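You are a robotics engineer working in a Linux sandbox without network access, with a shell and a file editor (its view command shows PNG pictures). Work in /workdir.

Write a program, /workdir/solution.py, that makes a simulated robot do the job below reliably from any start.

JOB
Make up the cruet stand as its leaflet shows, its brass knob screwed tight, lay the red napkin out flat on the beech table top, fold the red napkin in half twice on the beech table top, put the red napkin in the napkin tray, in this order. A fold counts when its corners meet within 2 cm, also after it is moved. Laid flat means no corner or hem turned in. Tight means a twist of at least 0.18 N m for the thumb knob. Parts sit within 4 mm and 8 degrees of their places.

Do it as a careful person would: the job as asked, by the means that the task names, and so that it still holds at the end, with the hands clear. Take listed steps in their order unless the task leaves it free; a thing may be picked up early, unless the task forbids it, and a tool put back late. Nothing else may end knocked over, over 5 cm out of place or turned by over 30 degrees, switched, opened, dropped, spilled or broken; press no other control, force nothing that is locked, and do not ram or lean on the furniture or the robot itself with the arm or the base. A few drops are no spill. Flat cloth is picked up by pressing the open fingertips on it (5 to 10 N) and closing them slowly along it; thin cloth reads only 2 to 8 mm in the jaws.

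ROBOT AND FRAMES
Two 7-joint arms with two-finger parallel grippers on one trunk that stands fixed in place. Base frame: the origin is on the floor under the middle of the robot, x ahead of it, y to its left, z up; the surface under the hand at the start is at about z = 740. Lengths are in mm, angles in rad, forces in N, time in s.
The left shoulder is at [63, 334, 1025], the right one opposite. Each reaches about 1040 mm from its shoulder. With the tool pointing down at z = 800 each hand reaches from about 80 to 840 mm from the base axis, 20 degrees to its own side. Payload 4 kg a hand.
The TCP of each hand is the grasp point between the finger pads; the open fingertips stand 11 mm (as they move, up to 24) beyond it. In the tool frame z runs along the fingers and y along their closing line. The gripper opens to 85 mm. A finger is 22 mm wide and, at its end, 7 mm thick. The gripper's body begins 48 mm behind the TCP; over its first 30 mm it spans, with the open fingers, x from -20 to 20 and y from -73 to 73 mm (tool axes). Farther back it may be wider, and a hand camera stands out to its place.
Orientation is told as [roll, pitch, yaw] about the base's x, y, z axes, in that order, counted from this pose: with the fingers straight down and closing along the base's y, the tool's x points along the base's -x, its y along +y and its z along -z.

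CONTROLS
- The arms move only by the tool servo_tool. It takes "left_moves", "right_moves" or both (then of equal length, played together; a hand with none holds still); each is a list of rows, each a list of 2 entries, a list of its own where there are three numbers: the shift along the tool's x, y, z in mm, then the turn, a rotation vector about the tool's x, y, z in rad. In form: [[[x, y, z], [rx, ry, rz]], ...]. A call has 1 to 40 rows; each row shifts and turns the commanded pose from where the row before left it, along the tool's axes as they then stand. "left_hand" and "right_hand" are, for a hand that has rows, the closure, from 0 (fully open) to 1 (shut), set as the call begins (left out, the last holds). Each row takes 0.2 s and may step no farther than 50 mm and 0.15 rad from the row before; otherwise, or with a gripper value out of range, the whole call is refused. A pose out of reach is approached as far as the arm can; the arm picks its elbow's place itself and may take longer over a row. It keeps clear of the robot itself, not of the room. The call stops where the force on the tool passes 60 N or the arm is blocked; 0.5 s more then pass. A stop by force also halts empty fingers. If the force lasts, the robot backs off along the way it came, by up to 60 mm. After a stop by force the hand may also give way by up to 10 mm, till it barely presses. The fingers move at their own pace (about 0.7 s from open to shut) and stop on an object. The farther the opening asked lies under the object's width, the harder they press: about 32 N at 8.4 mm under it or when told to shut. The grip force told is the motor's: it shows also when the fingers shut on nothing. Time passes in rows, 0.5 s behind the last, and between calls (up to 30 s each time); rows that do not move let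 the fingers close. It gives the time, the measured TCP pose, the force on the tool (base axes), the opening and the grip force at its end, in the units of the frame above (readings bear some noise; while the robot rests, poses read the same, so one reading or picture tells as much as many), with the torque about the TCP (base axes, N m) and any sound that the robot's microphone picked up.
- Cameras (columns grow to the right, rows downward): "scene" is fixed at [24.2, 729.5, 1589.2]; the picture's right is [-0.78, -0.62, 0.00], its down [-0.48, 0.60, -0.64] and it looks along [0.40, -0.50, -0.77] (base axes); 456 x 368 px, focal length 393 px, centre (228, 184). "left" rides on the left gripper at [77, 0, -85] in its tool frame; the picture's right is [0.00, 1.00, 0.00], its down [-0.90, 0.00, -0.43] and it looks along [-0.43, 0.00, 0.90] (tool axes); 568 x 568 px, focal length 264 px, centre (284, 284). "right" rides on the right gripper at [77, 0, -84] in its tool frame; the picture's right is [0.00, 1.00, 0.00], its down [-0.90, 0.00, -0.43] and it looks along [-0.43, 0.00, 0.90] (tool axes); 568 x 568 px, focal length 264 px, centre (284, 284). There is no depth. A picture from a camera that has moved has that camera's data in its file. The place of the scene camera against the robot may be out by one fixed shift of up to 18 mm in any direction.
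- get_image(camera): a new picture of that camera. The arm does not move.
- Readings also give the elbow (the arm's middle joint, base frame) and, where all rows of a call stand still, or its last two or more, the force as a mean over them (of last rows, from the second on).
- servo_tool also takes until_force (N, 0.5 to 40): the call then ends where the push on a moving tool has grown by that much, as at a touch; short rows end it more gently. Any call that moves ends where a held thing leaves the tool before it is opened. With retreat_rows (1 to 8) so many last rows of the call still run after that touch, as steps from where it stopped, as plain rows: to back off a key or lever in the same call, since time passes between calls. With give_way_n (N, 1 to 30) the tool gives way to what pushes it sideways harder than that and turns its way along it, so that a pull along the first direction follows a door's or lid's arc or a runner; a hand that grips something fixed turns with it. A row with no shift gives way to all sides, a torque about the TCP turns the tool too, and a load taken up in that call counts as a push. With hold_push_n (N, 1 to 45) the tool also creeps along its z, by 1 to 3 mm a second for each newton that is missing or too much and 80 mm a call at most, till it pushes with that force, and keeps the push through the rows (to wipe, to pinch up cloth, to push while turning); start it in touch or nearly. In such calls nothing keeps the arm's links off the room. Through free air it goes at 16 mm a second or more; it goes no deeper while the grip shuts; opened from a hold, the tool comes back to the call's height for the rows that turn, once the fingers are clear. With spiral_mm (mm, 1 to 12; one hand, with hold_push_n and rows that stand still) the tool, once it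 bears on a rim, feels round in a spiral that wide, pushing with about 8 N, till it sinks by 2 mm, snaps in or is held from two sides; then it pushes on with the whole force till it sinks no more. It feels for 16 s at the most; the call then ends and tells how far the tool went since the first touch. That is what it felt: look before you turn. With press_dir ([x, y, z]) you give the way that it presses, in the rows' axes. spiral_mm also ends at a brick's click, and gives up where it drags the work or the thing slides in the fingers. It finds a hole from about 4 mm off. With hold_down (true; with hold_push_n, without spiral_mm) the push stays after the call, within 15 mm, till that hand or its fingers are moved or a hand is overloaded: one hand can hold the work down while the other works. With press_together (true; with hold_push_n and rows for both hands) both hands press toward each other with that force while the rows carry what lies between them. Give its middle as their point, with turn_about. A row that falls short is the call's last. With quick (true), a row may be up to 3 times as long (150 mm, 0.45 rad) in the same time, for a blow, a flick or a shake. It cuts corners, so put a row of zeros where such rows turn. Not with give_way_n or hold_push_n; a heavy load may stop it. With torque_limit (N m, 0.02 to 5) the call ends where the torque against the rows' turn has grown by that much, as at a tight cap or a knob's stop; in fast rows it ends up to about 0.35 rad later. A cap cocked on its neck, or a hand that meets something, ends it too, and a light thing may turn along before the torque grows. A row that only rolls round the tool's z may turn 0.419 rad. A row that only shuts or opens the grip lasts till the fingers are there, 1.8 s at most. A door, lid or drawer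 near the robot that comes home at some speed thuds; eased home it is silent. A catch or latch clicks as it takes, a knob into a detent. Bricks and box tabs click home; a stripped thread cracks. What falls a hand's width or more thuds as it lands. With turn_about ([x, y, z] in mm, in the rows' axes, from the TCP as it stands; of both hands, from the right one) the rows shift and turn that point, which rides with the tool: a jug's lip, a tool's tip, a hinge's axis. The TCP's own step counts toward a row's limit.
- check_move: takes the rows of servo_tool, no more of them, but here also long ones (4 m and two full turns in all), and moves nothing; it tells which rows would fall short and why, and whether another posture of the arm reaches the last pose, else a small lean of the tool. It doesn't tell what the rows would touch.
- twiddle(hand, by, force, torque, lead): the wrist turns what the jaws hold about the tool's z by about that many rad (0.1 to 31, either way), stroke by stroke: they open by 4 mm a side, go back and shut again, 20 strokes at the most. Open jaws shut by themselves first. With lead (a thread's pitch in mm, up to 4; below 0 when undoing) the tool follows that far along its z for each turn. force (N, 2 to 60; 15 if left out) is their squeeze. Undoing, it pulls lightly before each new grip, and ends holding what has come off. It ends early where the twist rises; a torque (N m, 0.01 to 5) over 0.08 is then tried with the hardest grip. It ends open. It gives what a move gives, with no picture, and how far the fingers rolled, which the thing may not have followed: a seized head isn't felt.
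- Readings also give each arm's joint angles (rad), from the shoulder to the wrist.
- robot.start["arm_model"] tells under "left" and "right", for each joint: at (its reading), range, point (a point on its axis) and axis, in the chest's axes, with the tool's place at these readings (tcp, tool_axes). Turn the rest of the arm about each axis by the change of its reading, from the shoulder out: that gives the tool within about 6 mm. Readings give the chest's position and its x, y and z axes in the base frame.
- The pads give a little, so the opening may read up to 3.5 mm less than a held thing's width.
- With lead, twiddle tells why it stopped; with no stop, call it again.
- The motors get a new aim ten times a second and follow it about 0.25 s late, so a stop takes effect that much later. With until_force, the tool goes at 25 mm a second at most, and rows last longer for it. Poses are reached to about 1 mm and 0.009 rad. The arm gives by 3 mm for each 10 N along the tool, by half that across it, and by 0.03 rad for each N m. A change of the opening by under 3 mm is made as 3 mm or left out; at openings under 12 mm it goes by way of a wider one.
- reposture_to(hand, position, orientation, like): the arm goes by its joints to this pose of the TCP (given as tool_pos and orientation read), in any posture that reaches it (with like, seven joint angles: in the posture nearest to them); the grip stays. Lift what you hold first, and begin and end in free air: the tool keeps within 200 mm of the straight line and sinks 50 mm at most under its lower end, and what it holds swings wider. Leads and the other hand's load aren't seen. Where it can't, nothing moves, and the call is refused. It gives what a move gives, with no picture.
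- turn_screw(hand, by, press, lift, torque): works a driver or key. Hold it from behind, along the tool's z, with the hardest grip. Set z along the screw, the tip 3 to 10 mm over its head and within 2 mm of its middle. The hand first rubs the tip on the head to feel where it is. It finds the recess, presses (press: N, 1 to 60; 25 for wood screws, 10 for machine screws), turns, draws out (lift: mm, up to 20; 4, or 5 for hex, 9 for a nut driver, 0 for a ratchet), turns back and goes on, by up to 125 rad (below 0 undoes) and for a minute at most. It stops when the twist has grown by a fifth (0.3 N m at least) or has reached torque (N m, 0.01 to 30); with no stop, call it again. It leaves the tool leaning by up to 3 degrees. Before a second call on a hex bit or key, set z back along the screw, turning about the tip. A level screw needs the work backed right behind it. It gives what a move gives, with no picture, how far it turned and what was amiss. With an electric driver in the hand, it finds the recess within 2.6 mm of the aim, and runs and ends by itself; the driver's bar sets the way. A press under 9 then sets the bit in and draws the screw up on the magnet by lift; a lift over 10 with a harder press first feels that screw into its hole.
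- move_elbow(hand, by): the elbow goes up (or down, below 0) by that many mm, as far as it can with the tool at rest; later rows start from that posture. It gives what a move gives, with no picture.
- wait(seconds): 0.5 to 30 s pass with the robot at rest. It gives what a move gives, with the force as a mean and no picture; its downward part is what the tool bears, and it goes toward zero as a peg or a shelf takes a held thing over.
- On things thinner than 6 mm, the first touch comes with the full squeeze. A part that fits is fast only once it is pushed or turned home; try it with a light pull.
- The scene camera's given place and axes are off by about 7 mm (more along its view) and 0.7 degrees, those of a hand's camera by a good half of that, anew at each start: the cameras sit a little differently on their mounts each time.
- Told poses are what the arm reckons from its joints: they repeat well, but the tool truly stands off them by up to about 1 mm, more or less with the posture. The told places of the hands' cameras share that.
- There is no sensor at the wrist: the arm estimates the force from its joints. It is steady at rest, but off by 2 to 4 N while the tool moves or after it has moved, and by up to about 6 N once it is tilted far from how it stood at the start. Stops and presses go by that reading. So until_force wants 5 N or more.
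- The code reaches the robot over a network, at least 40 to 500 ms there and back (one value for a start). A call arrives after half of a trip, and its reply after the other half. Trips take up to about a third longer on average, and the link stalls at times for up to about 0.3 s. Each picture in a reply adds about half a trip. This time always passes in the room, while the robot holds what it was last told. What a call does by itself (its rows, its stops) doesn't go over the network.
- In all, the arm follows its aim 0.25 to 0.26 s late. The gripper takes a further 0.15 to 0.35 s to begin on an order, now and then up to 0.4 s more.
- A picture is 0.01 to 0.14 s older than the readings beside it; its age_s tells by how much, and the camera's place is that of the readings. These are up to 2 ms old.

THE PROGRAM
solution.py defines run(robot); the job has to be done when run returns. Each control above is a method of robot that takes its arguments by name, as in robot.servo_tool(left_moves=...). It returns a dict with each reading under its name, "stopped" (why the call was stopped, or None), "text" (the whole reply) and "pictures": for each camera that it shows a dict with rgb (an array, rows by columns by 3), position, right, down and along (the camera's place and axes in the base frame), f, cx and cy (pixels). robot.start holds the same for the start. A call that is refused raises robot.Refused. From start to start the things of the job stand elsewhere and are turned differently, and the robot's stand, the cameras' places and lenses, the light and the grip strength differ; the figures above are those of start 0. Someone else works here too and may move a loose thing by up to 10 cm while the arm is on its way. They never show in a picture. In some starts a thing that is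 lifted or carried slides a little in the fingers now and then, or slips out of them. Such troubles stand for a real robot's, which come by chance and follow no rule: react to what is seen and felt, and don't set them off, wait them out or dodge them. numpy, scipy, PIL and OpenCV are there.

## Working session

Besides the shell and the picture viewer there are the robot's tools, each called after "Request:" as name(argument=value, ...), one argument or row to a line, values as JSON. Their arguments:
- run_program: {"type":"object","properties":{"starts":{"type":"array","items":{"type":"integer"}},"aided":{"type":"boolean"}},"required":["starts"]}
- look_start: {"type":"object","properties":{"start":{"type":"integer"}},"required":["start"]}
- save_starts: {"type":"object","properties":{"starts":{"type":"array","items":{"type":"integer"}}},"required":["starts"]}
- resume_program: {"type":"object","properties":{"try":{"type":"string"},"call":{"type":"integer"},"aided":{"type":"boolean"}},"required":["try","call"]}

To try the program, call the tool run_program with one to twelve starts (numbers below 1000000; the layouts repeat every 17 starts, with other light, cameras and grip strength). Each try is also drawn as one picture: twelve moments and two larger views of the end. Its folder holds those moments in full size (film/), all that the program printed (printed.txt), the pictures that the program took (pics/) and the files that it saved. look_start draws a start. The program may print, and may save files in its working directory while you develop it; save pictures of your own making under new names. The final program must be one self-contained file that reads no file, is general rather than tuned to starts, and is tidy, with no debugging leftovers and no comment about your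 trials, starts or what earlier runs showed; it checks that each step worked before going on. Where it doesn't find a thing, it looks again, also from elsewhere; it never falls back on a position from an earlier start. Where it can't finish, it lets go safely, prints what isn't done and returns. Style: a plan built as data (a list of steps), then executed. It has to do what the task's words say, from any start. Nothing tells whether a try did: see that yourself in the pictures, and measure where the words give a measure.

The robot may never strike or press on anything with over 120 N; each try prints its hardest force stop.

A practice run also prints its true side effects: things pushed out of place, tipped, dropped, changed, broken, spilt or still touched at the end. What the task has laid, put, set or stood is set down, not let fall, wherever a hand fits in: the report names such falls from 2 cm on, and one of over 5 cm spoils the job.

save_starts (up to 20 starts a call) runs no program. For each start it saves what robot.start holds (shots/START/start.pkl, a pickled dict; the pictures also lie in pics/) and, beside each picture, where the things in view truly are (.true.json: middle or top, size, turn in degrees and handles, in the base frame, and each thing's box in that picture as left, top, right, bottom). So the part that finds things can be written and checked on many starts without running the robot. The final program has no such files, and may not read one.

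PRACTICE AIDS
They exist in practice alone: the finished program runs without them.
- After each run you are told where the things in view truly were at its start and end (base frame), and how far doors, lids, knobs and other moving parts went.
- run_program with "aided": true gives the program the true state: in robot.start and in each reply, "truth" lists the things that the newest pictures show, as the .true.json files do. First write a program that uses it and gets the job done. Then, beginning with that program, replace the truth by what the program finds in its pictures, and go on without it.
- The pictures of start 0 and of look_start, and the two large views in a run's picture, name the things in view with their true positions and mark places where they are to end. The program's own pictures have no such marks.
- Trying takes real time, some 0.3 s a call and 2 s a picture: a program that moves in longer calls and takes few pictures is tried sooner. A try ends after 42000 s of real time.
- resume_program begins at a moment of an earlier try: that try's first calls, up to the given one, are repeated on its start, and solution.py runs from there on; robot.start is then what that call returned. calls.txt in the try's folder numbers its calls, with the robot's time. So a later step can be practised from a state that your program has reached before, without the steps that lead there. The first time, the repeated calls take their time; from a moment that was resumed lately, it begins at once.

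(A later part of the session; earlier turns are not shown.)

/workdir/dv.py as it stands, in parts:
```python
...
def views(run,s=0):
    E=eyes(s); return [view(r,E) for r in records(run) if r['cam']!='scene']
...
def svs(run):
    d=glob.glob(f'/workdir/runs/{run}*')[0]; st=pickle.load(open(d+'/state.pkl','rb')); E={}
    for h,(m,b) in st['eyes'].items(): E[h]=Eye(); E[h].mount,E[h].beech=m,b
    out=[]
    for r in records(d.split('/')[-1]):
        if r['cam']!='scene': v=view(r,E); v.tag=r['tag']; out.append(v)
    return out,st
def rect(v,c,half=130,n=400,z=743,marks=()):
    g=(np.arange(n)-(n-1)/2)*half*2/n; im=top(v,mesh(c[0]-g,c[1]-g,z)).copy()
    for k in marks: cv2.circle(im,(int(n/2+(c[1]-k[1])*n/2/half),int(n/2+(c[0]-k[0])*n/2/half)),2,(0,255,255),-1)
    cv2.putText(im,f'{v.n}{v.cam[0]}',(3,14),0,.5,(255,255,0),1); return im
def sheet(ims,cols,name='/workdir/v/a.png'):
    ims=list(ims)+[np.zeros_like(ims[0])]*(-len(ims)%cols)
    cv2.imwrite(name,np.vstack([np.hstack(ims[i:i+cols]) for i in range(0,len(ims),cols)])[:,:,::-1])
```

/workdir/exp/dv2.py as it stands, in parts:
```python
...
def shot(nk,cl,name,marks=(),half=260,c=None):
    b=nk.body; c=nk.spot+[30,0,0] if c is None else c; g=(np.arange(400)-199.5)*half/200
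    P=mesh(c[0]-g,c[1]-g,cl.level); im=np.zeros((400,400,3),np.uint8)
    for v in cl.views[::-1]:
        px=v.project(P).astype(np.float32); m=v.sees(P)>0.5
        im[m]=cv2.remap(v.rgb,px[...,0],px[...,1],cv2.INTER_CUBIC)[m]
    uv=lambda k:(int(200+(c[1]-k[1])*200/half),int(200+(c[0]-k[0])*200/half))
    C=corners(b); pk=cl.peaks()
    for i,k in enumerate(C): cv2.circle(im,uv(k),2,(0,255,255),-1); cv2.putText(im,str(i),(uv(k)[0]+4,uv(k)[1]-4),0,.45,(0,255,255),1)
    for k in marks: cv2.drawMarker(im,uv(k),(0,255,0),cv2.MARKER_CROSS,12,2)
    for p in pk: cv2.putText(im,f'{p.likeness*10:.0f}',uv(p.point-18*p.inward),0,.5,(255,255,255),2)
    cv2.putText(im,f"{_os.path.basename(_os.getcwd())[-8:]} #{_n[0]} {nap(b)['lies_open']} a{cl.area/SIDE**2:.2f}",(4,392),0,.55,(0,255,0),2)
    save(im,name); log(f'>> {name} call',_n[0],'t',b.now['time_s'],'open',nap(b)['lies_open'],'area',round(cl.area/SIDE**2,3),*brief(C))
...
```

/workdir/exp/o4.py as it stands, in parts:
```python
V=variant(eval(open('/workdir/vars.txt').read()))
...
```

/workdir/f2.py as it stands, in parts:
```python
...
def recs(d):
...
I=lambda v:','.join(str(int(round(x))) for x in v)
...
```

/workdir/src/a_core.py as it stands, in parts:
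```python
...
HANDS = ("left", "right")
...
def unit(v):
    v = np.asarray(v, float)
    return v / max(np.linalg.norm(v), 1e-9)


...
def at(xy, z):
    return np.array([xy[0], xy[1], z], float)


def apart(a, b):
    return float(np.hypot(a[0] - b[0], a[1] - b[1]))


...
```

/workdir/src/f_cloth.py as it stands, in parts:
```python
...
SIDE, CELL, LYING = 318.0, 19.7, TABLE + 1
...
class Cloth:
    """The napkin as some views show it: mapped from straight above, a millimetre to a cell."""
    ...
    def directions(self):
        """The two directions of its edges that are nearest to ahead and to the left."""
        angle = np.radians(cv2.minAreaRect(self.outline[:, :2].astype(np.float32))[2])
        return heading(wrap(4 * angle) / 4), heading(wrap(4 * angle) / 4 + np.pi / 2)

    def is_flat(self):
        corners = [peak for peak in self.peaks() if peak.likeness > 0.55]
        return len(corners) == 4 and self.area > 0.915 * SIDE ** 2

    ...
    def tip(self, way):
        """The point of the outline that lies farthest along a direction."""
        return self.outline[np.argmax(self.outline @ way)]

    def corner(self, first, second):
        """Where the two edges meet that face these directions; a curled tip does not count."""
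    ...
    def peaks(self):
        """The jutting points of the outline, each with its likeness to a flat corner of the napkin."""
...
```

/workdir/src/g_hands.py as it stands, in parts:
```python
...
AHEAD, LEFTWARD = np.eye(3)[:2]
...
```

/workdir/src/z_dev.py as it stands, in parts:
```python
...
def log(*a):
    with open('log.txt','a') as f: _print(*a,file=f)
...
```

View /workdir/v/a.png

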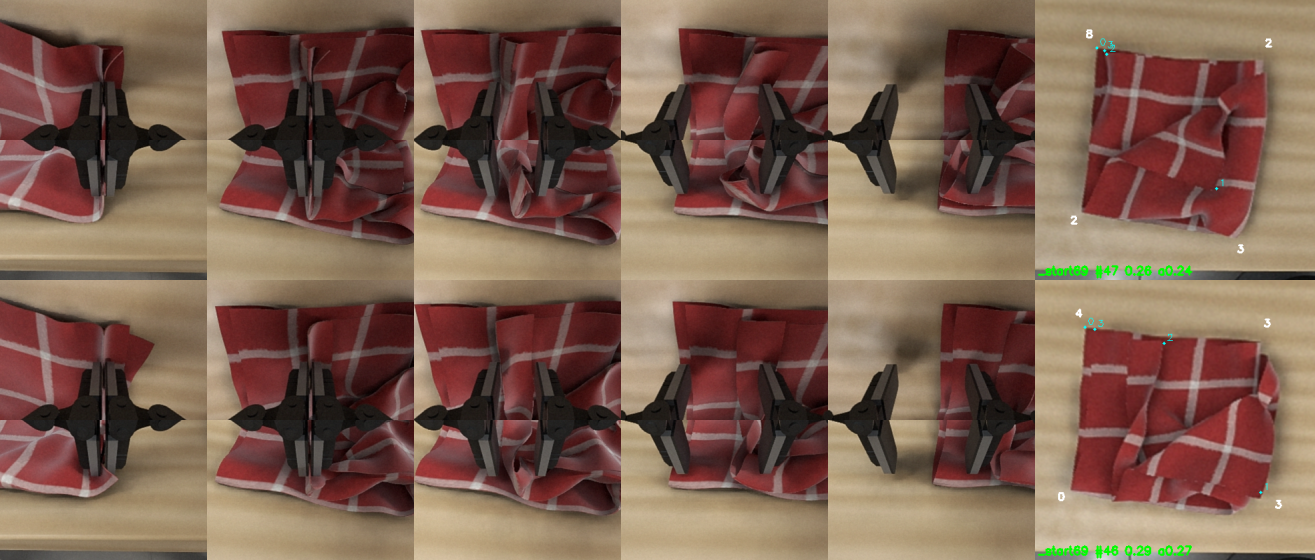

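```bash
cd /workdir; cat f1.py; python3 f1.py 143 | cut -c1-220; python3 f1.py 136 | cut -c1-220
```

```text
import re,sys,glob,numpy as np
from f2 import recs,I
for d in sorted(glob.glob(f'runs/{sys.argv[1]}*')):
    L=open(d+'/log.txt').read().split('\n'); R=None; on=False
    for l in L:
        if l.startswith('== STEP'): on='fold1' in l or l.split(' ',2)[2].startswith('fold the napkin in half ') and 'again' not in l; goals=[]; out=[]
        if not on: continue
        m=re.match(r'>> +([a-z]+)(\d*) +#(\d+)',l)
        if l.startswith('>>   goals'): goals=np.array([eval(x) for x in re.findall(r'\[.*?\]',l)])
        if l.startswith('>>   missed'): out.append('miss')
        if not m: continue
        R=R or recs(d); C=R[max(i for i in R if i<=int(m[3]))]; t=re.findall(r'\(\[(.*?)\], ([\d.]+)\)',l); tips=np.array([eval(x[0]) for x in t])
        if m[1]=='pinched': top=[int(np.argmin(np.linalg.norm(C-p,axis=1))) for p in tips]; out.append(f'top{top} pin '+' '.join(I(C[k]-p) for k,p in zip(top,tips))+f' w{t[0][1]},{t[1][1]}')
        if m[1]=='taut': out.append(f'taut{m[2]} '+' '.join(I(C[k]-p) for k,p in zip(top,tips)))
        if m[1]=='laid': out.append('laid '+' '.join(I(C[k]-p) for k,p in zip(top,tips)))
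        if m[1]=='unpinched' and len(goals):
            bot=sorted(set(range(4))-set(top),key=lambda k:-C[k][1])
            print(d[-2:],*out,'| bot-goal',*[I(C[k]-g) for k,g in zip(bot,goals)],'| top-goal',*[I(C[k]-g) for k,g in zip(top,goals)],'gw',int(np.linalg.norm(goals[0]-goals[1])))
68 top[3, 2] pin 6,16,-1 6,-13,-2 w2.1,2.1 taut230 6,4,-17 5,-11,-14 laid 8,14,-7 5,-13,-9 | bot-goal -1,1,0 -2,-4,0 | top-goal -7,1,1 -7,-1,1 gw 308
69 top[3, 2] pin 10,12,-1 13,-13,-1 w2.2,1.9 taut229 9,5,-15 14,-2,-16 laid 11,13,-5 16,-11,-9 | bot-goal -1,9,-1 2,1,0 | top-goal -3,1,3 3,-3,0 gw 308
70 top[1, 0] pin 5,15,-1 17,-13,-1 w1.9,1.9 taut230 5,10,-13 17,-5,-15 laid 6,13,-7 16,-15,-6 | bot-goal 8,-7,2 -7,-9,0 | top-goal -7,0,2 2,0,1 gw 315
71 miss top[3, 2] pin 9,13,-2 19,-15,-1 w2.0,2.0 taut228 9,5,-16 19,-5,-17 laid 9,15,-3 18,-16,-6 | bot-goal 0,14,0 4,-7,0 | top-goal -4,10,5 9,-6,0 gw 296
72 top[1, 0] pin 22,16,-1 16,-11,-2 w2.0,1.6 taut228 22,10,-12 18,-11,-1 laid 22,14,-9 18,-9,-5 | bot-goal 3,-1,0 -2,1,0 | top-goal 11,-5,1 9,5,0 gw 319
72 top[3, 0] pin 0,2,-3 9,-13,-1 w1.6,2.0 taut237 -20,13,-20 10,-8,-14 laid -14,33,-7 8,-17,-1 | bot-goal 8,1,0 11,-10,0 | top-goal -22,-10,0 -7,-15,0 gw 306
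74 top[0, 3] pin 8,10,3 -1,-2,-2 w1.6,2.0 taut230 7,12,-12 4,7,-11 laid 6,11,2 1,0,-6 | bot-goal 3,-11,0 1,-10,-1 | top-goal 1,-37,4 -14,13,1 gw 315
74 miss top[3, 2] pin 9,0,0 10,-13,-1 w2.0,2.0 taut229 8,0,0 9,-2,-17 laid 9,-1,0 13,-12,-8 | bot-goal 4,-4,0 -8,-6,0 | top-goal -17,-42,0 1,-1,2 gw 315
75 top[3, 2] pin 4,12,-3 7,-13,-2 w2.0,2.0 taut229 4,6,-17 8,-4,-17 laid 6,14,-5 9,-13,-9 | bot-goal -3,-2,0 -6,-7,-1 | top-goal -8,-1,4 -5,-5,0 gw 314
79 top[0, 3] pin 14,15,-1 14,-14,-1 w1.9,1.9 taut232 15,12,-12 14,-2,-16 laid 12,17,-1 16,-13,-5 | bot-goal -2,3,-1 1,0,0 | top-goal -1,8,0 0,5,10 gw 315Traceback (most recent call last):
  File "/workdir/f1.py", line 12, in <module>
    R=R or recs(d); C=R[max(i for i in R if i<=int(m[3]))]; t=re.findall(r'\(\[(.*?)\], ([\d.]+)\)',l); tips=np.array([eval(x[0]) for x in t])
           ~~~~^^^
  File "/workdir/f2.py", line 4, in recs
    with open(d+'/data.pkl','rb') as f:
         ~~~~^^^^^^^^^^^^^^^^^^^^
FileNotFoundError: [Errno 2] No such file or directory: 'runs/136_start52/data.pkl'
```

```bash
cd /workdir; cat dv.py f2.py | head -90; sed -n 1,110p src/b_vision.py
```

```text
"""offline: exec the sources, load the hand views of a run"""
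import glob,pickle,cv2,numpy as np,re
exec(''.join(open(f).read() for f in sorted(glob.glob('/workdir/src/[a-y]_*.py'))))
def records(run):
    with open(glob.glob(f'/workdir/runs/{run}*/data.pkl')[0] if '_' not in run else f'/workdir/runs/{run}/data.pkl','rb') as f:
        while True:
            try: yield pickle.load(f)
            except EOFError: return
def eyes(s):
    E={}
    st=pickle.load(open(f'/workdir/shots/{s}/start.pkl','rb'))
    for h in HANDS:
        E[h]=Eye(); ax=Rotation.from_euler('xyz',st[h+'_orientation']).as_matrix()@TOOL_DOWN
        calibrate(E[h],[View(st['pictures'][h],E[h],(np.array(st[h+'_tool_pos']),ax),85)])
    return E
def view(r,E):
    p=dict(r['pic']); p['rgb']=cv2.imdecode(p['png'],1); h=r['cam']; n=r['now']
    v=View(p,E[h],(np.array(n[h+'_tool_pos']),Rotation.from_euler('xyz',n[h+'_orientation']).as_matrix()@TOOL_DOWN),n[h+'_grip_width']); v.rgb=p['rgb']; v.n=r['n']; v.cam=h
    t=[t for t in r['truth'] or [] if t['name']=='red napkin']; v.C=np.array(t[0]['own_corners']) if t else None; v.open=t[0].get('lies_open') if t else None
    return v
def views(run,s=0):
    E=eyes(s); return [view(r,E) for r in records(run) if r['cam']!='scene']
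def top(v,pts):
    px=v.project(pts).astype(np.float32); return cv2.remap(v.rgb,px[...,0],px[...,1],cv2.INTER_LINEAR)
def up(im): return np.ascontiguousarray(im[::-1,::-1])
def state(s,run='087'):
    st=pickle.load(open(f'/workdir/runs/{run}_start{s}/state.pkl','rb')); E={}
    for h,(m,b) in st['eyes'].items(): E[h]=Eye(); E[h].mount,E[h].beech=m,b
    return E,st
def rsurvey(s):
    E,st=state(s); return [view(r,E) for r in records(f'087_start{s}') if r['tag']=='rsurvey'],st
def selfcal(run,h='left'):
    E={k:Eye() for k in HANDS}; R=[r for r in records(run) if r['cam']==h]
    vs=[view(r,E) for r in R[:7]]; calibrate(E[h],vs[:4]); stand=find_stand(vs[:4]); stand=find_stand(vs[6:7])
    refine_mount(E[h],stand,vs[:4],[v for v in vs if fit_stand([v],stand)[1]>60])
    return {r['n']:view(r,E) for r in R}
def svs(run):
    d=glob.glob(f'/workdir/runs/{run}*')[0]; st=pickle.load(open(d+'/state.pkl','rb')); E={}
    for h,(m,b) in st['eyes'].items(): E[h]=Eye(); E[h].mount,E[h].beech=m,b
    out=[]
    for r in records(d.split('/')[-1]):
        if r['cam']!='scene': v=view(r,E); v.tag=r['tag']; out.append(v)
    return out,st
def rect(v,c,half=130,n=400,z=743,marks=()):
    g=(np.arange(n)-(n-1)/2)*half*2/n; im=top(v,mesh(c[0]-g,c[1]-g,z)).copy()
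    for k in marks: cv2.circle(im,(int(n/2+(c[1]-k[1])*n/2/half),int(n/2+(c[0]-k[0])*n/2/half)),2,(0,255,255),-1)
    cv2.putText(im,f'{v.n}{v.cam[0]}',(3,14),0,.5,(255,255,0),1); return im
def sheet(ims,cols,name='/workdir/v/a.png'):
    ims=list(ims)+[np.zeros_like(ims[0])]*(-len(ims)%cols)
    cv2.imwrite(name,np.vstack([np.hstack(ims[i:i+cols]) for i in range(0,len(ims),cols)])[:,:,::-1])
import re,sys,glob,pickle,numpy as np
def recs(d):
    out={}
    with open(d+'/data.pkl','rb') as f:
        while True:
            try: r=pickle.load(f)
            except EOFError: break
            n=[t for t in (r['truth'] or []) if t['name']=='red napkin' and 'own_corners' in t]
            if n: out[r['n']]=np.array(n[0]['own_corners'])
    return out
I=lambda v:','.join(str(int(round(x))) for x in v)
if __name__=='__main__':
  for d in sorted(glob.glob(f'runs/{sys.argv[1]}*')):
    L=open(d+'/log.txt').read().split('\n'); R=None; order=None
    for l in L:
        m=re.match(r'>> +(\w+) +(?:call |#)(\d+)',l)
        if not m: continue
        tag,n=m[1],int(m[2])
        if tag=='strip':
            R=R or recs(d); k=re.findall(r' (\d)(\d) \[',l)
            order=[int(k[0][0]),int(k[0][1]),int(k[1][1]),int(k[1][0])] if len(k)==2 else None
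            if order: print('##',d[5:])
        if tag=='look': order=None
        if order and tag in('strip','scooped','pulled','down','opened','packet','stowed'):
            C=R[max(i for i in R if i<=n)][order]; t=re.findall(r'\(\[(.*?)\], ([\d.]+)\)',l)
            tip=np.array(eval(t[0][0])) if t else None
            print(f'{tag:8s} A',I(C[0]),' B-A',I(C[1]-C[0]),' C-A',I(C[2]-C[0]),' D-A',I(C[3]-C[0]),' C-D',I(C[2]-C[3]),*([' D-tip',I(C[3]-tip),'w',t[0][1],t[1][1]] if t else []))


# ---------------------------------------------------------------- cameras

TABLE, TABLE_LENGTH = 740.0, 970.0
ENDLESS = 9.0

# Bounds on log brightness, log red/green and log green/blue, each counted from the beech top's.
TINTS = {
    "beech": ((-0.9, 0.6), (-0.07, 0.075), (-0.10, 0.11)),
    "blue": ((-1.0, 0.3), (-0.50, -0.25), (-0.65, -0.37)),
    "grey": ((-0.9, 0.1), (-0.23, -0.07), (-0.37, -0.15)),
    "white": ((-0.7, ENDLESS), (-0.22, -0.02), (-0.33, -0.09)),
    "steel": ((-0.7, ENDLESS), (-0.24, -0.04), (-0.36, -0.12)),
    "black": ((-ENDLESS, -0.5), (-0.35, 0.075), (-0.50, 0.12)),
    "yellow": ((-1.7, ENDLESS), (-0.04, 0.40), (0.25, ENDLESS)),
    "green": ((-2.0, 0.2), (-ENDLESS, -0.12), (-0.08, 0.45)),
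    "brown": ((-1.4, -0.2), (0.06, 0.30), (-0.08, 0.32)),
    "tray": ((-1.5, -0.05), (0.055, 0.26), (-0.06, 0.30)),
    "red": ((-ENDLESS, ENDLESS), (0.36, ENDLESS), (-0.50, -0.02)),
    "hole": ((-ENDLESS, -1.15), (-ENDLESS, ENDLESS), (-ENDLESS, ENDLESS)),
}
TINT_SOFTNESS = np.array([0.2, 0.03, 0.06])

# Edges of one open fingertip in the tool frame, each with its brighter side on the right.
FINGER_EDGES = (((11, 44.1, -26), (11, 44.1, 3)), ((11, 49.4, -6), (11, 49.4, -24)),
                ((7, 42.5, 9.2), (-7, 42.5, 9.2)), ((-10.5, 42.5, 1), (-10.5, 42.5, -16)))
MOUNT_SPREAD = np.array([4.0, 4.0, 7.0, 0.007, 0.007, 0.007])


def pick(image, pixels, outside=0.0):
    """Values of an image at (column, row) positions."""
    return ndimage.map_coordinates(image, [pixels[..., 1], pixels[..., 0]], order=1, cval=outside)


def mesh(xs, ys, z):
    return np.stack(np.broadcast_arrays(np.asarray(xs, float)[:, None], np.asarray(ys, float)[None], float(z)), -1)


def ring(count):
    angles = np.arange(count) * 2 * np.pi / count
    return np.stack([np.cos(angles), np.sin(angles), 0 * angles], 1)


def hand_boxes(opening):
    """The gripper as boxes (lowest corner, highest corner) in the tool frame."""
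    gap, tip = opening / 2, tip_reach(opening)
    finger = [((-11, gap, tip - 8), (11, gap + 7.5, tip)), ((-11, gap, tip - 30), (11, gap + 12, tip - 8)),
              ((-14, gap, tip - 48), (14, gap + 22, tip - 30))]
    mirrored = [((low[0], -high[1], low[2]), (high[0], -low[1], high[2])) for low, high in finger]
    wide = 62 + 0.13 * opening
    rest = [((-20, -wide + 14, -48), (20, -gap, tip - 48)), ((-20, gap, -48), (20, wide - 14, tip - 48)),
            ((-20, -wide, -78), (20, wide, -48)), ((-44, -wide, -110), (44, wide, -78)),
            ((-48, -48, -300), (48, 48, -110)), ((40, -26, -125), (100, 26, -70))]
    return np.array(finger + mirrored + rest, float)


def clearance(position, axes, opening, cloud):
    """The least distance between the gripper in this pose and a cloud of points."""
    boxes, local = hand_boxes(opening), (cloud - position) @ axes
    gaps = np.maximum(np.maximum(boxes[:, :1] - local, local - boxes[:, 1:]), 0)
    return float(np.linalg.norm(gaps, axis=2).min())


def droop(axes, opening):
    """How far the gripper's lowest corner hangs under the TCP."""
    return float(-(hand_boxes(opening) * axes[2]).min(1).sum(1).min())


class Eye:
    """What has been learnt about a hand camera: how it sits on its mount and how it renders beech."""

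    def __init__(self):
        self.mount = np.zeros(6)
        self.beech = None


class View:
    """One picture from a hand camera."""

    def __init__(self, picture, eye, tool, opening):
        self.eye, self.tool, self.opening = eye, tool, opening
        self.focal, self.middle = picture["f"], np.array([picture["cx"], picture["cy"]]) - 0.5
        axes = np.array([picture["right"], picture["down"], picture["along"]], float).T
        self.told = np.array(picture["position"], float), Rotation.from_matrix(axes).as_matrix()
        rgb = np.asarray(picture["rgb"], np.float32)
        self.light = np.log(rgb.mean(2) + 10)
        logs = np.log(cv2.GaussianBlur(rgb, (0, 0), 0.6) + 6)
        self.logs = np.dstack([logs.mean(2), logs[..., 0] - logs[..., 1], logs[..., 1] - logs[..., 2]])
        self.channels = np.array([self.light, 1.5 * self.logs[..., 1], self.logs[..., 2]])
        self.cache = {}

    def camera(self, mount=None):
        mount = self.eye.mount if mount is None else mount
        return self.told[0] + self.told[1] @ mount[:3], self.told[1] @ turn(mount[3:])

    def project(self, points, mount=None):
        position, axes = self.camera(mount)
        local = (points - position) @ axes
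        return local[..., :2] / np.maximum(local[..., 2:], 1.0) * self.focal + self.middle

    def from_tool(self, points):
        return self.tool[0] + np.asarray(points, float) @ self.tool[1].T

    def clear(self):
        """1 where the picture is not taken up by the gripper."""
        if "clear" not in self.cache:
            mask = self.cache["clear"] = np.ones(self.light.shape, np.float32)
            for low, high in hand_boxes(self.opening)[:-2]:
                corners = np.array(list(itertools.product(*zip(low - 1.5, high + 1.5))))
```

```bash
cd /workdir; cat > g1.py <<'E'
import sys
from dv import *
from f2 import recs,I
ims=[]
for d in sorted(glob.glob(f'runs/{sys.argv[1]}*')):
    L=open(d+'/log.txt').read().split('\n'); V=None; on=False; last=0
    for l in L:
        if l.startswith('== STEP'): on='fold1' in l; k=0
        m=re.match(r'#(\d+)',l)
        if m: last=int(m[1])
        if on and l.startswith('>>   goals'):
            k+=1
            if V is None: V={v.n:v for v in svs(d[5:])[0]}; R=recs(d)
            goals=np.array([eval(x) for x in re.findall(r'\[.*?\]',l)])
            if k==2:
                out=[]
                for v,g,s in ((V[last-1],goals[0],1),(V[last],goals[1],-1)):
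                    i=np.argmin(np.linalg.norm(v.C-g,axis=1)); c=Cloth([v],g,140)
                    later=R[min(n for n in R if n>last)][i]; later2=R[sorted(n for n in R if n>last)[1]][i]
                    a,b=c.corner(AHEAD,s*LEFTWARD),c.tip(AHEAD+s*LEFTWARD)
                    out.append(f'corner {I(a-v.C[i]):10s} tip {I(b-v.C[i]):10s} moved {I(later-v.C[i]):9s} {I(later2-later):9s}')
                    ims.append(rect(v,g+[-25,-s*25,0],65,200,741,[v.C[i],a]))
                print(d[-2:],*out,sep=' | ')
sheet(ims,6)
E
python3 g1.py 143
```

```text
68 | corner 1,-1,-3    tip -1,0,-3    moved 1,0,0     -1,0,-3   | corner 1,2,-1     tip 0,1,-1     moved 0,0,0     -1,-2,-1 
69 | corner 1,2,-1     tip -1,0,-1    moved 0,1,0     0,10,-2   | corner 2,-2,-7    tip -3,-2,-7   moved 1,-2,-1   3,1,-6   Traceback (most recent call last):
  File "/workdir/g1.py", line 19, in <module>
    later=R[min(n for n in R if n>last)][i]; later2=R[sorted(n for n in R if n>last)[1]][i]
            ~~~^^^^^^^^^^^^^^^^^^^^^^^^
ValueError: min() iterable argument is empty
```

View /workdir/v/a.png

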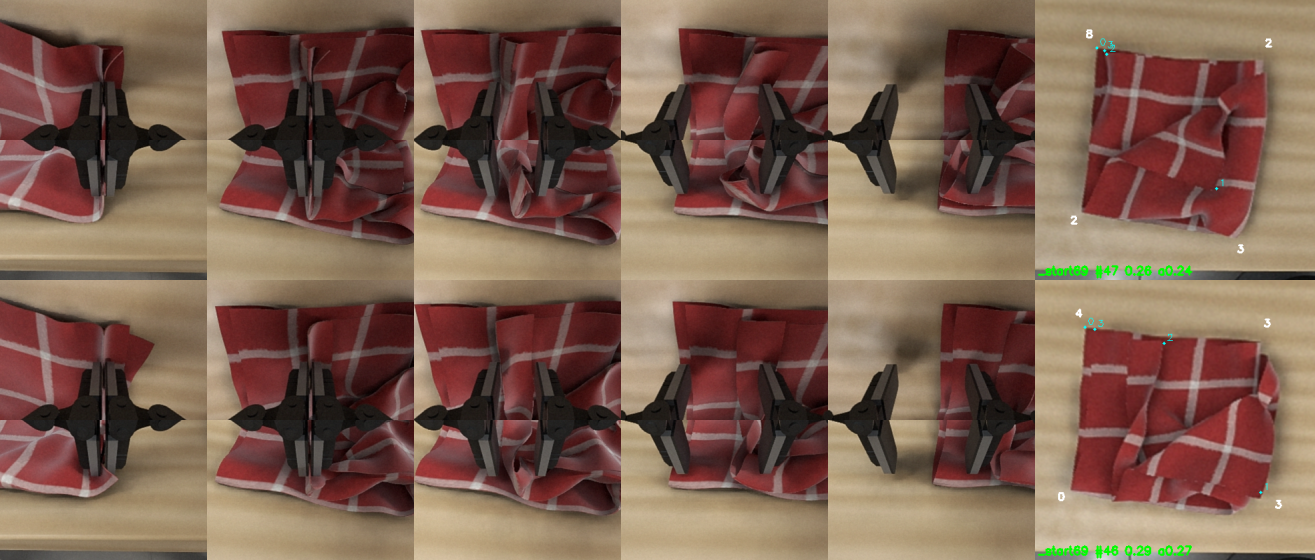

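```bash
cd /workdir; sed -i 's/if k==2:/if k==2 and sum(n>last for n in R)>1:/' g1.py; python3 g1.py 143
```

```text
68 | corner 1,-1,-3    tip -1,0,-3    moved 1,0,0     -1,0,-3   | corner 1,2,-1     tip 0,1,-1     moved 0,0,0     -1,-2,-1 
69 | corner 1,2,-1     tip -1,0,-1    moved 0,1,0     0,10,-2   | corner 2,-2,-7    tip -3,-2,-7   moved 1,-2,-1   3,1,-6   
70 | corner 0,1,-2     tip 0,0,-2     moved 5,0,1     3,-6,-1   | corner 5,-4,-10   tip -1,0,-10   moved -1,0,0    -1,-13,-10
71 | corner -3,-1,0    tip -4,-4,0    moved 0,-1,0    -3,13,0   | corner -3,3,-12   tip -3,-1,-12  moved 6,6,-12   -5,-11,0 
72 | corner 1,0,0      tip -1,-1,0    moved 3,-1,0    1,0,0     | corner 0,-1,0     tip -2,0,0     moved 0,0,0     -2,0,0   
72 | corner 1,3,0      tip -1,-1,0    moved 10,3,0    -1,1,0    | corner -18,-7,0   tip -3,1,0     moved -2,1,0    -5,-18,0 
74 | corner -2,2,0     tip -2,-1,0    moved 1,-6,0    -1,-4,0   | corner -1,-2,-4   tip -2,-1,-4   moved 1,0,0     -1,-12,-5
74 | corner -1,2,0     tip -3,0,0     moved 3,-1,0    0,0,0     | corner 0,-2,0     tip -2,0,0     moved -3,1,0    -4,-10,0 
75 | corner 3,3,0      tip 1,1,0      moved 1,0,0     -1,1,0    | corner 1,3,-4     tip -2,2,-4    moved 0,0,0     -5,-4,-5 
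79 | corner 0,1,-1     tip -1,-2,-1   moved -1,-1,0   -1,5,-2   | corner -1,-3,-3   tip -1,-2,-3   moved 0,-1,-1   0,-2,-2  
```

View /workdir/v/a.png

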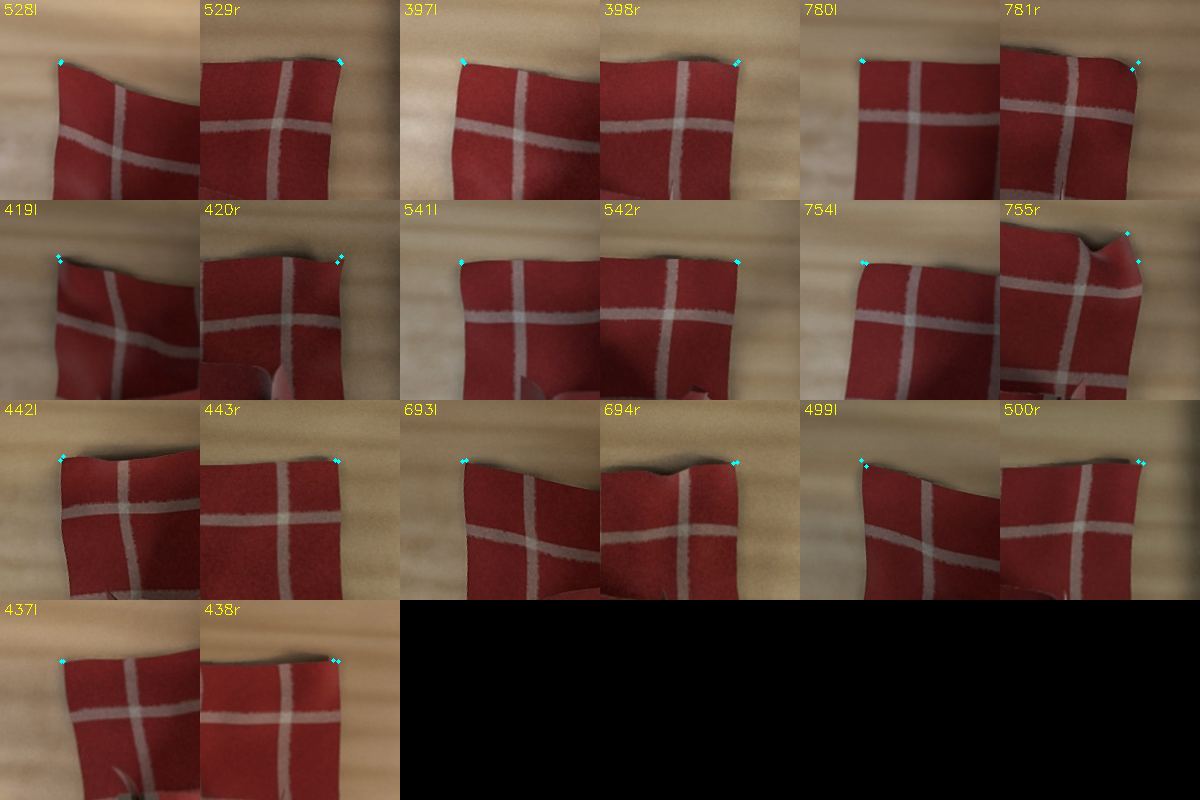

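```bash
cd /workdir; cat > g2.py <<'E'
import sys
from dv import *
from f2 import recs,I
ims=[]
for d in sorted(glob.glob(f'runs/{sys.argv[1]}*')):
    L=open(d+'/log.txt').read().split('\n'); V=None; on=False; last=0
    for l in L:
        if l.startswith('== STEP'): on='fold1' in l; k=0
        m=re.match(r'#(\d+)',l)
        if m: last=int(m[1])
        if on and l.startswith('>>   pinched'):
            if V is None: V=svs(d[5:])[0]; R=recs(d)
            t=re.findall(r'\(\[(.*?)\], ([\d.]+)\)',l); tips=np.array([eval(x[0]) for x in t]); out=[]
            for h,g,s in zip(HANDS,tips,(1,-1)):
                v=[v for v in V if v.n<last and v.cam==h][-1]; i=np.argmin(np.linalg.norm(v.C-g,axis=1))
                out.append(f'c{i} before {I(v.C[i]-at(g,741)):11s} after {I(R[last][i]-at(g,741)):11s}')
                im=rect(v,g+[-10,s*5,0],55,200,741,[v.C[i],g]); cv2.putText(im,d[-2:],(160,14),0,.5,(255,255,0),1); ims.append(im)
            print(d[-2:],*out,sep=' | ')
sheet(ims,6)
E
python3 g2.py 143
```

```text
68 | c3 before 3,45,0      after 6,16,0      | c2 before 9,-41,0     after 6,-13,-1   
69 | c3 before 8,43,2      after 10,12,-1    | c2 before 12,-41,0    after 13,-13,-1  
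69 | c2 before 16,47,0     after 14,12,-1    | c1 before 10,-37,3    after 11,-14,0   
70 | c1 before 12,58,1     after 15,28,8     | c0 before 13,-41,0    after 13,-16,0   
70 | c1 before 12,45,3     after 5,15,0      | c0 before 15,-41,0    after 17,-13,0   
71 | c3 before 6,37,0      after 9,13,-1     | c2 before 14,-48,0    after 19,-15,0   
72 | c1 before 4,41,1      after 22,16,0     | c0 before 8,-46,6     after 16,-11,-1  
72 | c3 before -1,28,0     after 0,2,-1      | c0 before 10,-37,3    after 9,-13,-1   
74 | c0 before 6,34,3      after 8,10,6      | c3 before -2,-39,0    after -1,-2,0    
74 | c3 before 5,45,0      after 3,21,0      | c2 before 9,-47,0     after 13,-17,0   
74 | c3 before -6,32,0     after 9,0,0       | c2 before 11,-37,0    after 10,-13,-1  
75 | c3 before 5,39,1      after 4,12,-1     | c2 before 5,-41,0     after 7,-13,-1   
79 | c0 before 13,43,2     after 14,15,0     | c3 before 14,-40,4    after 14,-14,0   
```

View /workdir/v/a.png

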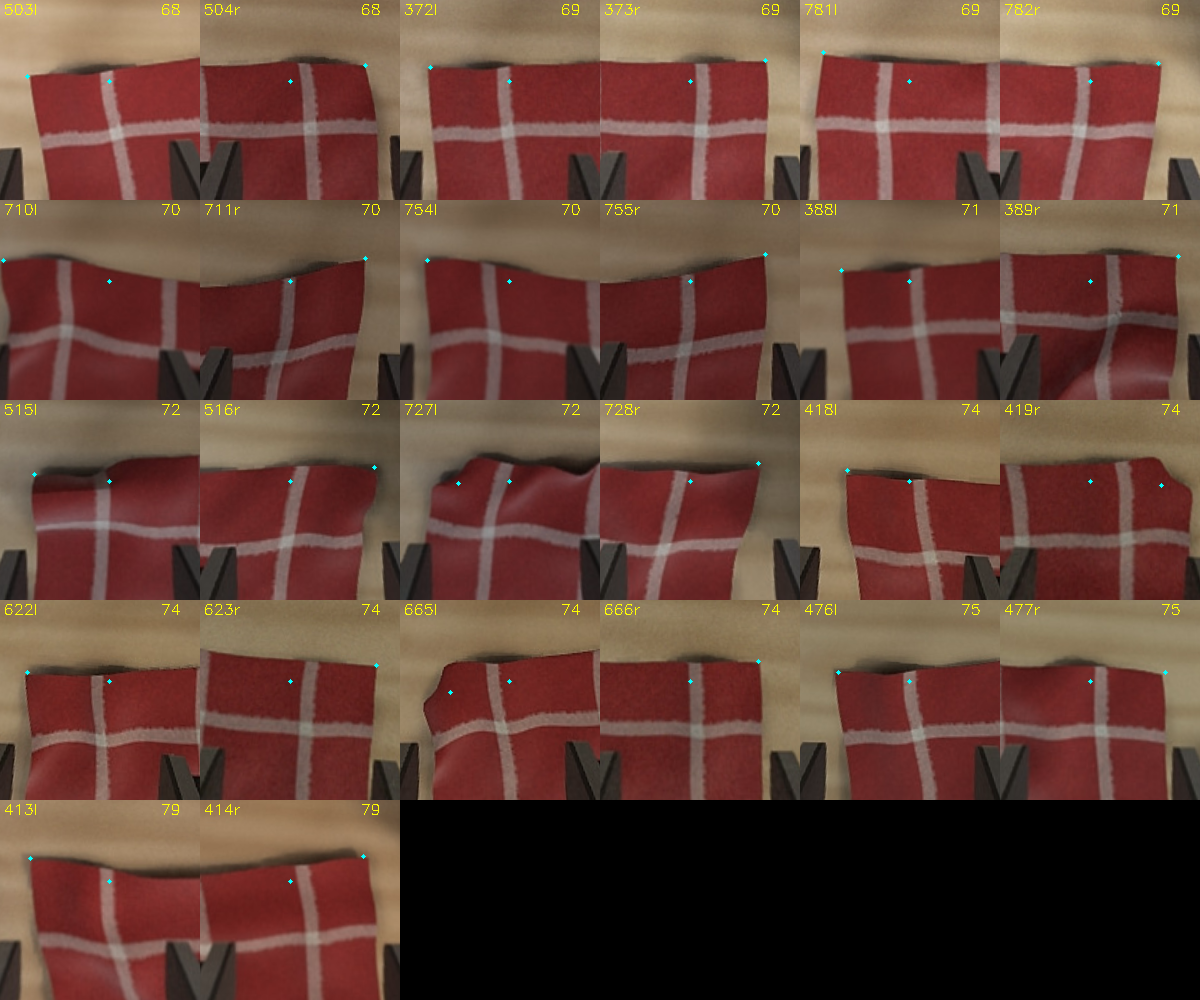

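```bash
cd /workdir; cat > g3.py <<'E'
import sys
from dv import *
from f2 import I
ims=[]
for d in sorted(glob.glob(f'runs/{sys.argv[1]}*')):
    L=open(d+'/log.txt').read().split('\n'); V=None; print('##',d[-2:])
    for l in L:
        if l.startswith('== STEP fold1'): print('   -> fold1')
        if l.startswith('!! FAILED') and V: print('   ',l[:90])
        if l.startswith('>>   pinched') and V and last is not None:
            t=re.findall(r'\(\[(.*?)\], ([\d.]+)\)',l); tips=np.array([eval(x[0]) for x in t])
            if big: print('     held',[int(np.argmin(np.linalg.norm(last-p,axis=1))) for p in tips])
        m=re.match(r'>> look call (\d+) .* open ([\d.]+) area ([\d.]+)',l)
        if not m: continue
        if V is None: vs,st=svs(d[5:]); V={v.n:v for v in vs}
        v=V[int(m[1])]; last=v.C; big=float(m[3])>0.8
        if not big: print('  ',m[3],end=''); continue
        c=Cloth([v],st['spot'],480); a,le=c.directions(); out={}
        for s1,s2 in itertools.product((1,-1),repeat=2):
            k=c.corner(s1*a,s2*le); t=c.tip(s1*a+s2*le); i=np.argmin(np.linalg.norm(v.C-k,axis=1)); dg=unit(s1*a+s2*le)
            out[i]=f"c{i}{'FN'[s1<0]}{'LR'[s2<0]} {(k-t)@dg:3.0f} {(k-v.C[i])@dg:3.0f} z{v.C[i][2]-741:<3.0f}"
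        print('\n  ',m[1],m[2],m[3],*[out[i] for i in sorted(out)],sep='|',end='')
E
python3 g3.py 143
```

```text
## 68
   0.294   0.442   0.569
  |391|0.9|0.864|c0NL   8   8 z4  |c1NR   6   3 z0  |c2FR  11  10 z0  |c3FL   9   6 z0       held [0, 1]

  |427|0.86|0.822|c0NL -11 -15 z1  |c1NR   7   6 z1  |c2FR   8   7 z0  |c3FL   5   3 z0       held [3, 2]

  |463|0.95|0.914|c0NL   6   5 z0  |c1NR   5   2 z1  |c2FR  -7  13 z0  |c3FL   7   4 z0       held [0, 1]

  |499|0.98|0.951|c0NL   5   2 z0  |c1NR   4   0 z1  |c2FR   8   9 z0  |c3FL   6   6 z0     -> fold1
     held [3, 2]
   0.207   0.19   0.285   0.379   0.255   0.342   0.344   0.34## 69
   0.283   0.42   0.719
  |368|0.99|0.952|c0NL   6   5 z0  |c1NR   7   7 z0  |c2FR   4   0 z0  |c3FL   6   2 z2     -> fold1
     held [3, 2]
   0.258   0.212    !! FAILED flat 504 the right hand cannot reach [ 656.  -37. 1104.]
   0.187   0.299   0.284   0.431
  |631|0.91|0.888|c0NR   6   6 z0  |c1FR   7   4 z0  |c2FL  11  24 z0  |c3NL  -5  -7 z0       held [0, 1]

  |667|0.96|0.933|c0NL   5   5 z2  |c1NR   3   3 z2  |c2FR   2  -3 z0  |c3FL   1  -5 z0       held [0, 1]

  |704|0.99|0.941|c0NL   5   4 z1  |c1NR   3   3 z2  |c2FR   3  -2 z0  |c3FL   1  -6 z0       held [3, 1]
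   0.69
  |777|0.98|0.945|c0NR   5   6 z3  |c1FR   3   1 z3  |c2FL   5  -2 z0  |c3NL  -0   1 z7     -> fold1
     held [2, 1]
## 70
   0.3   0.381   0.624
  |522|0.96|0.932|c0FL   2  12 z0  |c1NL   4   1 z0  |c2NR   3   0 z0  |c3FR   4   2 z0       held [1, 2]
    !! FAILED flat 536 the napkin is not in the left hand
   0.602   0.537
  |629|0.92|0.892|c0FR   8   3 z0  |c1FL  -3  -1 z3  |c2NL   0 -98 z0  |c3NR   0 -17 z0       held [2, 3]

  |666|0.97|0.945|c0FR   7   5 z0  |c1FL   1  -0 z0  |c2NL   3   1 z0  |c3NR   9  20 z0       held [1, 0]

  |706|0.97|0.945|c0FR  10   6 z0  |c1FL  -7  -7 z1  |c2NL   0 -125 z0  |c3NR   0 -61 z0     -> fold1
     held [1, 0]
    !! FAILED fold1 737 the fingers took too much of the corners

  |750|0.99|0.96|c0FR   9   7 z0  |c1FL   2   2 z3  |c2NL   3   1 z0  |c3NR   3   1 z0     -> fold1
     held [1, 0]
   0.229   0.307   0.531## 71
   0.285   0.486
  |343|0.83|0.801|c0NL   7  16 z27 |c1NR  -2  15 z0  |c2FR   2   3 z1  |c3FL   4   1 z0       held [3, 2]

  |383|0.95|0.918|c0NL   0 -122 z11 |c1NR   0 -50 z1  |c2FR   6   3 z0  |c3FL   2   1 z0     -> fold1
     held [3, 2]
   0.268   0.338   0.424   0.306   0.603
  |643|0.84|0.818|c0NR  -2   8 z0  |c1NL  -1  23 z1  |c2FL  -2  37 z0  |c3FR  -4  29 z0       held [3, 0]

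  |683|0.94|0.909|c0FR   4  -1 z2  |c1NR   0 -37 z0  |c2NL   0 -110 z5  |c3FL   4   4 z0      !! FAILED flat 711 the fingers do not get hold of the napkin

  |723|0.84|0.821|c0FR  -4   4 z10 |c1NR -11 -12 z0  |c2NL   4   1 z4  |c3FL   5   4 z0       held [2, 1]

  |761|0.86|0.824|c0FR  17  25 z0  |c1NR   2   1 z2  |c2NL   3   2 z5  |c3FL   4   1 z0       held [2, 1]

  |798|0.95|0.915|c0FR  -8  -3 z12 |c1NR   3   1 z0  |c2NL   5   5 z6  |c3FL   2  -0 z0       held [2, 1]

  |840|0.94|0.912|c0FR  -5  -2 z8  |c1NR  -1  -4 z0  |c2NL   4   3 z6  |c3FL   6  18 z0       held [3, 0]

  |880|0.98|0.945|c0FR   3   0 z1  |c1NR   0 -64 z0  |c2NL   0 -132 z9  |c3FL   8  20 z0  ## 72
   0.288   0.351   0.463   0.781
  |438|0.94|0.907|c0NR  -7 -10 z8  |c1FR   6   4 z0  |c2FL   2   4 z5  |c3NL   2   1 z0       held [2, 3]

  |475|0.96|0.924|c0FR  -7  -5 z0  |c1FL   6   4 z0  |c2NL   4   3 z1  |c3NR   4   1 z0       held [2, 3]

  |511|0.97|0.945|c0FR   2   4 z6  |c1FL  -0   8 z1  |c2NL   4   3 z1  |c3NR   4   0 z0     -> fold1
     held [1, 0]
   0.231   0.398   0.466
  |723|0.95|0.926|c0FR   5   6 z3  |c1NR  -1   1 z14 |c2NL   3   3 z3  |c3FL   4  20 z0     -> fold1
     held [3, 0]
   0.46   0.415   0.428    !! FAILED flat 872 the napkin is not in the left hand
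   0.444## 73
   0.279   0.317   0.5   0.679   0.685   0.669   0.604    !! FAILED flat 512 the napkin is not in the left hand
   0.227   0.583
  |602|0.88|0.852|c0FR   5  -2 z3  |c1NR  23  43 z0  |c2NL  -2  -2 z16 |c3FL   3  28 z5       held [1, 0]

  |648|0.89|0.871|c0NR   4   1 z0  |c1NL  21  39 z0  |c2FL   3   4 z2  |c3FR   2   5 z6       held [3, 0]

  |688|0.97|0.944|c0FR   7   4 z1  |c1NR   0 -52 z0  |c2NL   0 -133 z1  |c3FL  -0  -0 z0       held [3, 0]

  |727|0.98|0.941|c0FR   7   3 z1  |c1NR   0 -61 z0  |c2NL   0 -134 z5  |c3FL  -0  -2 z0       held [3, 0]

  |765|0.98|0.947|c0FR   6   3 z0  |c1NR   0 -61 z0  |c2NL   0 -135 z5  |c3FL   0  -1 z0       held [2, 1]
## 74
   0.277   0.577
  |343|0.89|0.85|c0FL  -4  -3 z0  |c1NL  -3  -5 z2  |c2NR   3  -2 z0  |c3FR  14  21 z0       held [1, 2]

  |379|0.94|0.907|c0FL   1   5 z8  |c1NL   1  -2 z0  |c2NR   4  -0 z0  |c3FR  11   9 z0       held [0, 3]

  |414|1.0|0.954|c0FL   8   8 z3  |c1NL   5  11 z19 |c2NR   4  -0 z0  |c3FR   9  19 z0     -> fold1
     held [0, 3]
   0.457   0.571
  |545|0.94|0.907|c0NL  -1  -1 z12 |c1NR  -4  -4 z8  |c2FR   2  -1 z0  |c3FL  11  11 z0       held [3, 2]

  |581|0.95|0.917|c0NL  -0   0 z6  |c1NR   8   9 z13 |c2FR   3  -2 z0  |c3FL  -5  -6 z0       held [0, 1]

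  |618|0.99|0.948|c0NL   3   3 z4  |c1NR   3   1 z9  |c2FR   2  -2 z0  |c3FL   1   0 z0     -> fold1
     held [3, 2]
    !! FAILED fold1 649 the fingers took too much of the corners

  |661|1.0|0.954|c0NL   2   2 z3  |c1NR   3   2 z10 |c2FR   5   1 z0  |c3FL   8  22 z0     -> fold1
     held [3, 2]
   0.496   0.398
  |792|0.96|0.922|c0NL   3   3 z5  |c1NR   2   1 z10 |c2FR   2  -4 z0  |c3FL  -7   7 z0       held [0, 1]

  |828|0.98|0.951|c0NL   3   3 z2  |c1NR   3   2 z9  |c2FR   3  -3 z0  |c3FL  -5   5 z0       held [0, 1]
## 75
   0.278   0.414   0.508
  |402|0.87|0.844|c0NL   2  -2 z7  |c1NR   3   1 z0  |c2FR   0  50 z16 |c3FL   5   4 z0       held [0, 1]

  |436|0.94|0.913|c0NL   7   3 z4  |c1NR   3  -0 z0  |c2FR   5  24 z2  |c3FL   4   5 z1       held [0, 1]

  |472|0.96|0.935|c0NL   4  -1 z4  |c1NR   3  -1 z0  |c2FR   2   4 z0  |c3FL   6   4 z1     -> fold1
     held [3, 2]
   0.232   0.427   0.456   0.467   0.348## 76
   0.295   0.434   0.527    !! FAILED flat 369 the napkin is not in the right hand
   0.192   0.205   0.257   0.435   0.454
  |534|0.91|0.883|c0NL   7   7 z3  |c1NR  -3  -4 z0  |c2FR   2   0 z0  |c3FL  10  18 z2       held [0, 1]

  |572|0.95|0.915|c0NL   6   4 z0  |c1NR  -0  -2 z1  |c2FR   3   1 z0  |c3FL  -3  -5 z5       held [3, 2]

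  |617|0.86|0.829|c0NL   6   4 z1  |c1NR   5  21 z0  |c2FR  -3   0 z2  |c3FL   3   2 z5      !! FAILED flat 619 stopped in row 10 (left hand): the arm was blocked (arm near the other 

  |632|0.86|0.83|c0NL   5   4 z1  |c1NR   4  20 z0  |c2FR  -3   0 z2  |c3FL   4   4 z5       held [3, 0]

  |679|0.93|0.883|c0NR   0  17 z0  |c1FR   5   3 z2  |c2FL   3  -0 z0  |c3NL  -5  -5 z1       held [0, 1]

  |719|0.9|0.858|c0NL   2  21 z0  |c1NR   4   2 z0  |c2FR   2   1 z1  |c3FL  -5  -8 z2       held [3, 1]
   0.69## 77
   0.26   0.446   0.502    !! FAILED flat 399 the napkin is not in the right hand
   0.458
  |449|0.92|0.878|c0FL  -6   7 z0  |c1NL  -5  -7 z8  |c2NR   1  -2 z0  |c3FR  -3  14 z0       held [1, 2]

  |492|0.97|0.933|c0FL   1  -2 z0  |c1NL   1  -1 z5  |c2NR   3   0 z0  |c3FR   2  22 z0       held [1, 2]

  |527|0.93|0.9|c0FL  -1  -1 z1  |c1NL   1  -3 z5  |c2NR  -6   8 z0  |c3FR   3  23 z0       held [0, 3]

  |563|0.98|0.941|c0FL   5   3 z1  |c1NL   0  -2 z3  |c2NR   6   3 z0  |c3FR   3  21 z0       held [0, 1]

  |600|0.97|0.935|c0NL   5   2 z0  |c1NR   2  -1 z3  |c2FR   5   5 z0  |c3FL   0  18 z0       held [0, 2]
   0.57   0.648   0.743
  |756|0.86|0.815|c0NR  -6  -9 z5  |c1FR   0  47 z0  |c2FL  -7   2 z0  |c3NL  16  24 z0       held [3, 0]
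    !! FAILED flat 787 the napkin would not lie flat

  |800|0.87|0.823|c0NR   2  -2 z0  |c1FR  -2  36 z0  |c2FL  -3  21 z0  |c3NL  20  27 z0       held [3, 0]

  |836|0.86|0.828|c0NR   4  -0 z0  |c1FR  -2  32 z0  |c2FL  -5  23 z5  |c3NL  18  24 z-1      held [2, 0]
## 78
## 79
   0.276   0.348   0.577
  |409|0.95|0.925|c0FL   4   4 z2  |c1NL   0 -109 z0  |c2NR   0 -59 z3  |c3FR   5   4 z4     -> fold1
     held [0, 3]
   0.236   0.36   0.449    !! FAILED flat 592 the napkin is not in the right hand
   0.214   0.237   0.276   0.279   0.305   0.304
```

```bash
cd /workdir; cat > g4.py <<'E'
import sys
from dv import *
def looks(run,lo=0.89):
  for d in sorted(glob.glob(f'runs/{run}*')):
    V=None
    for l in open(d+'/log.txt'):
        m=re.match(r'>> look call (\d+) .* open ([\d.]+) area ([\d.]+)',l)
        if not m or float(m[3])<lo: continue
        if V is None: vs,st=svs(d[5:]); V={v.n:v for v in vs}
        n=int(m[1]); first=max(k for k in V if k<=n and apart(V[k].tool[0],st['spot'])<8 and abs(V[k].tool[0][2]-1040)<5)
        yield d[-2:],n,float(m[2]),Cloth([V[k] for k in V if first<=k<=n],st['spot'],480),V[n].C
if __name__=='__main__':
  ims=[]
  for s,n,op,c,C in looks(sys.argv[1],0.9):
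    pk=c.peaks(); im=rect(c.views[0],c.middle,200,200,741,C)
    uv=lambda k:(int(100+(c.middle[1]-k[1])/2)-4,int(100+(c.middle[0]-k[0])/2)+4)
    for p in pk: cv2.putText(im,f'{p.likeness*10:.0f}',uv(p.point-18*p.inward),0,.45,(255,255,255),1)
    cv2.putText(im,f'{s} {op} {c.area/SIDE**2:.2f}',(50,105),0,.45,(0,255,0) if c.is_flat() else (0,0,0),2); ims.append(im)
  sheet(ims,8)
E
python3 g4.py 143
```

```text
(no output)
```

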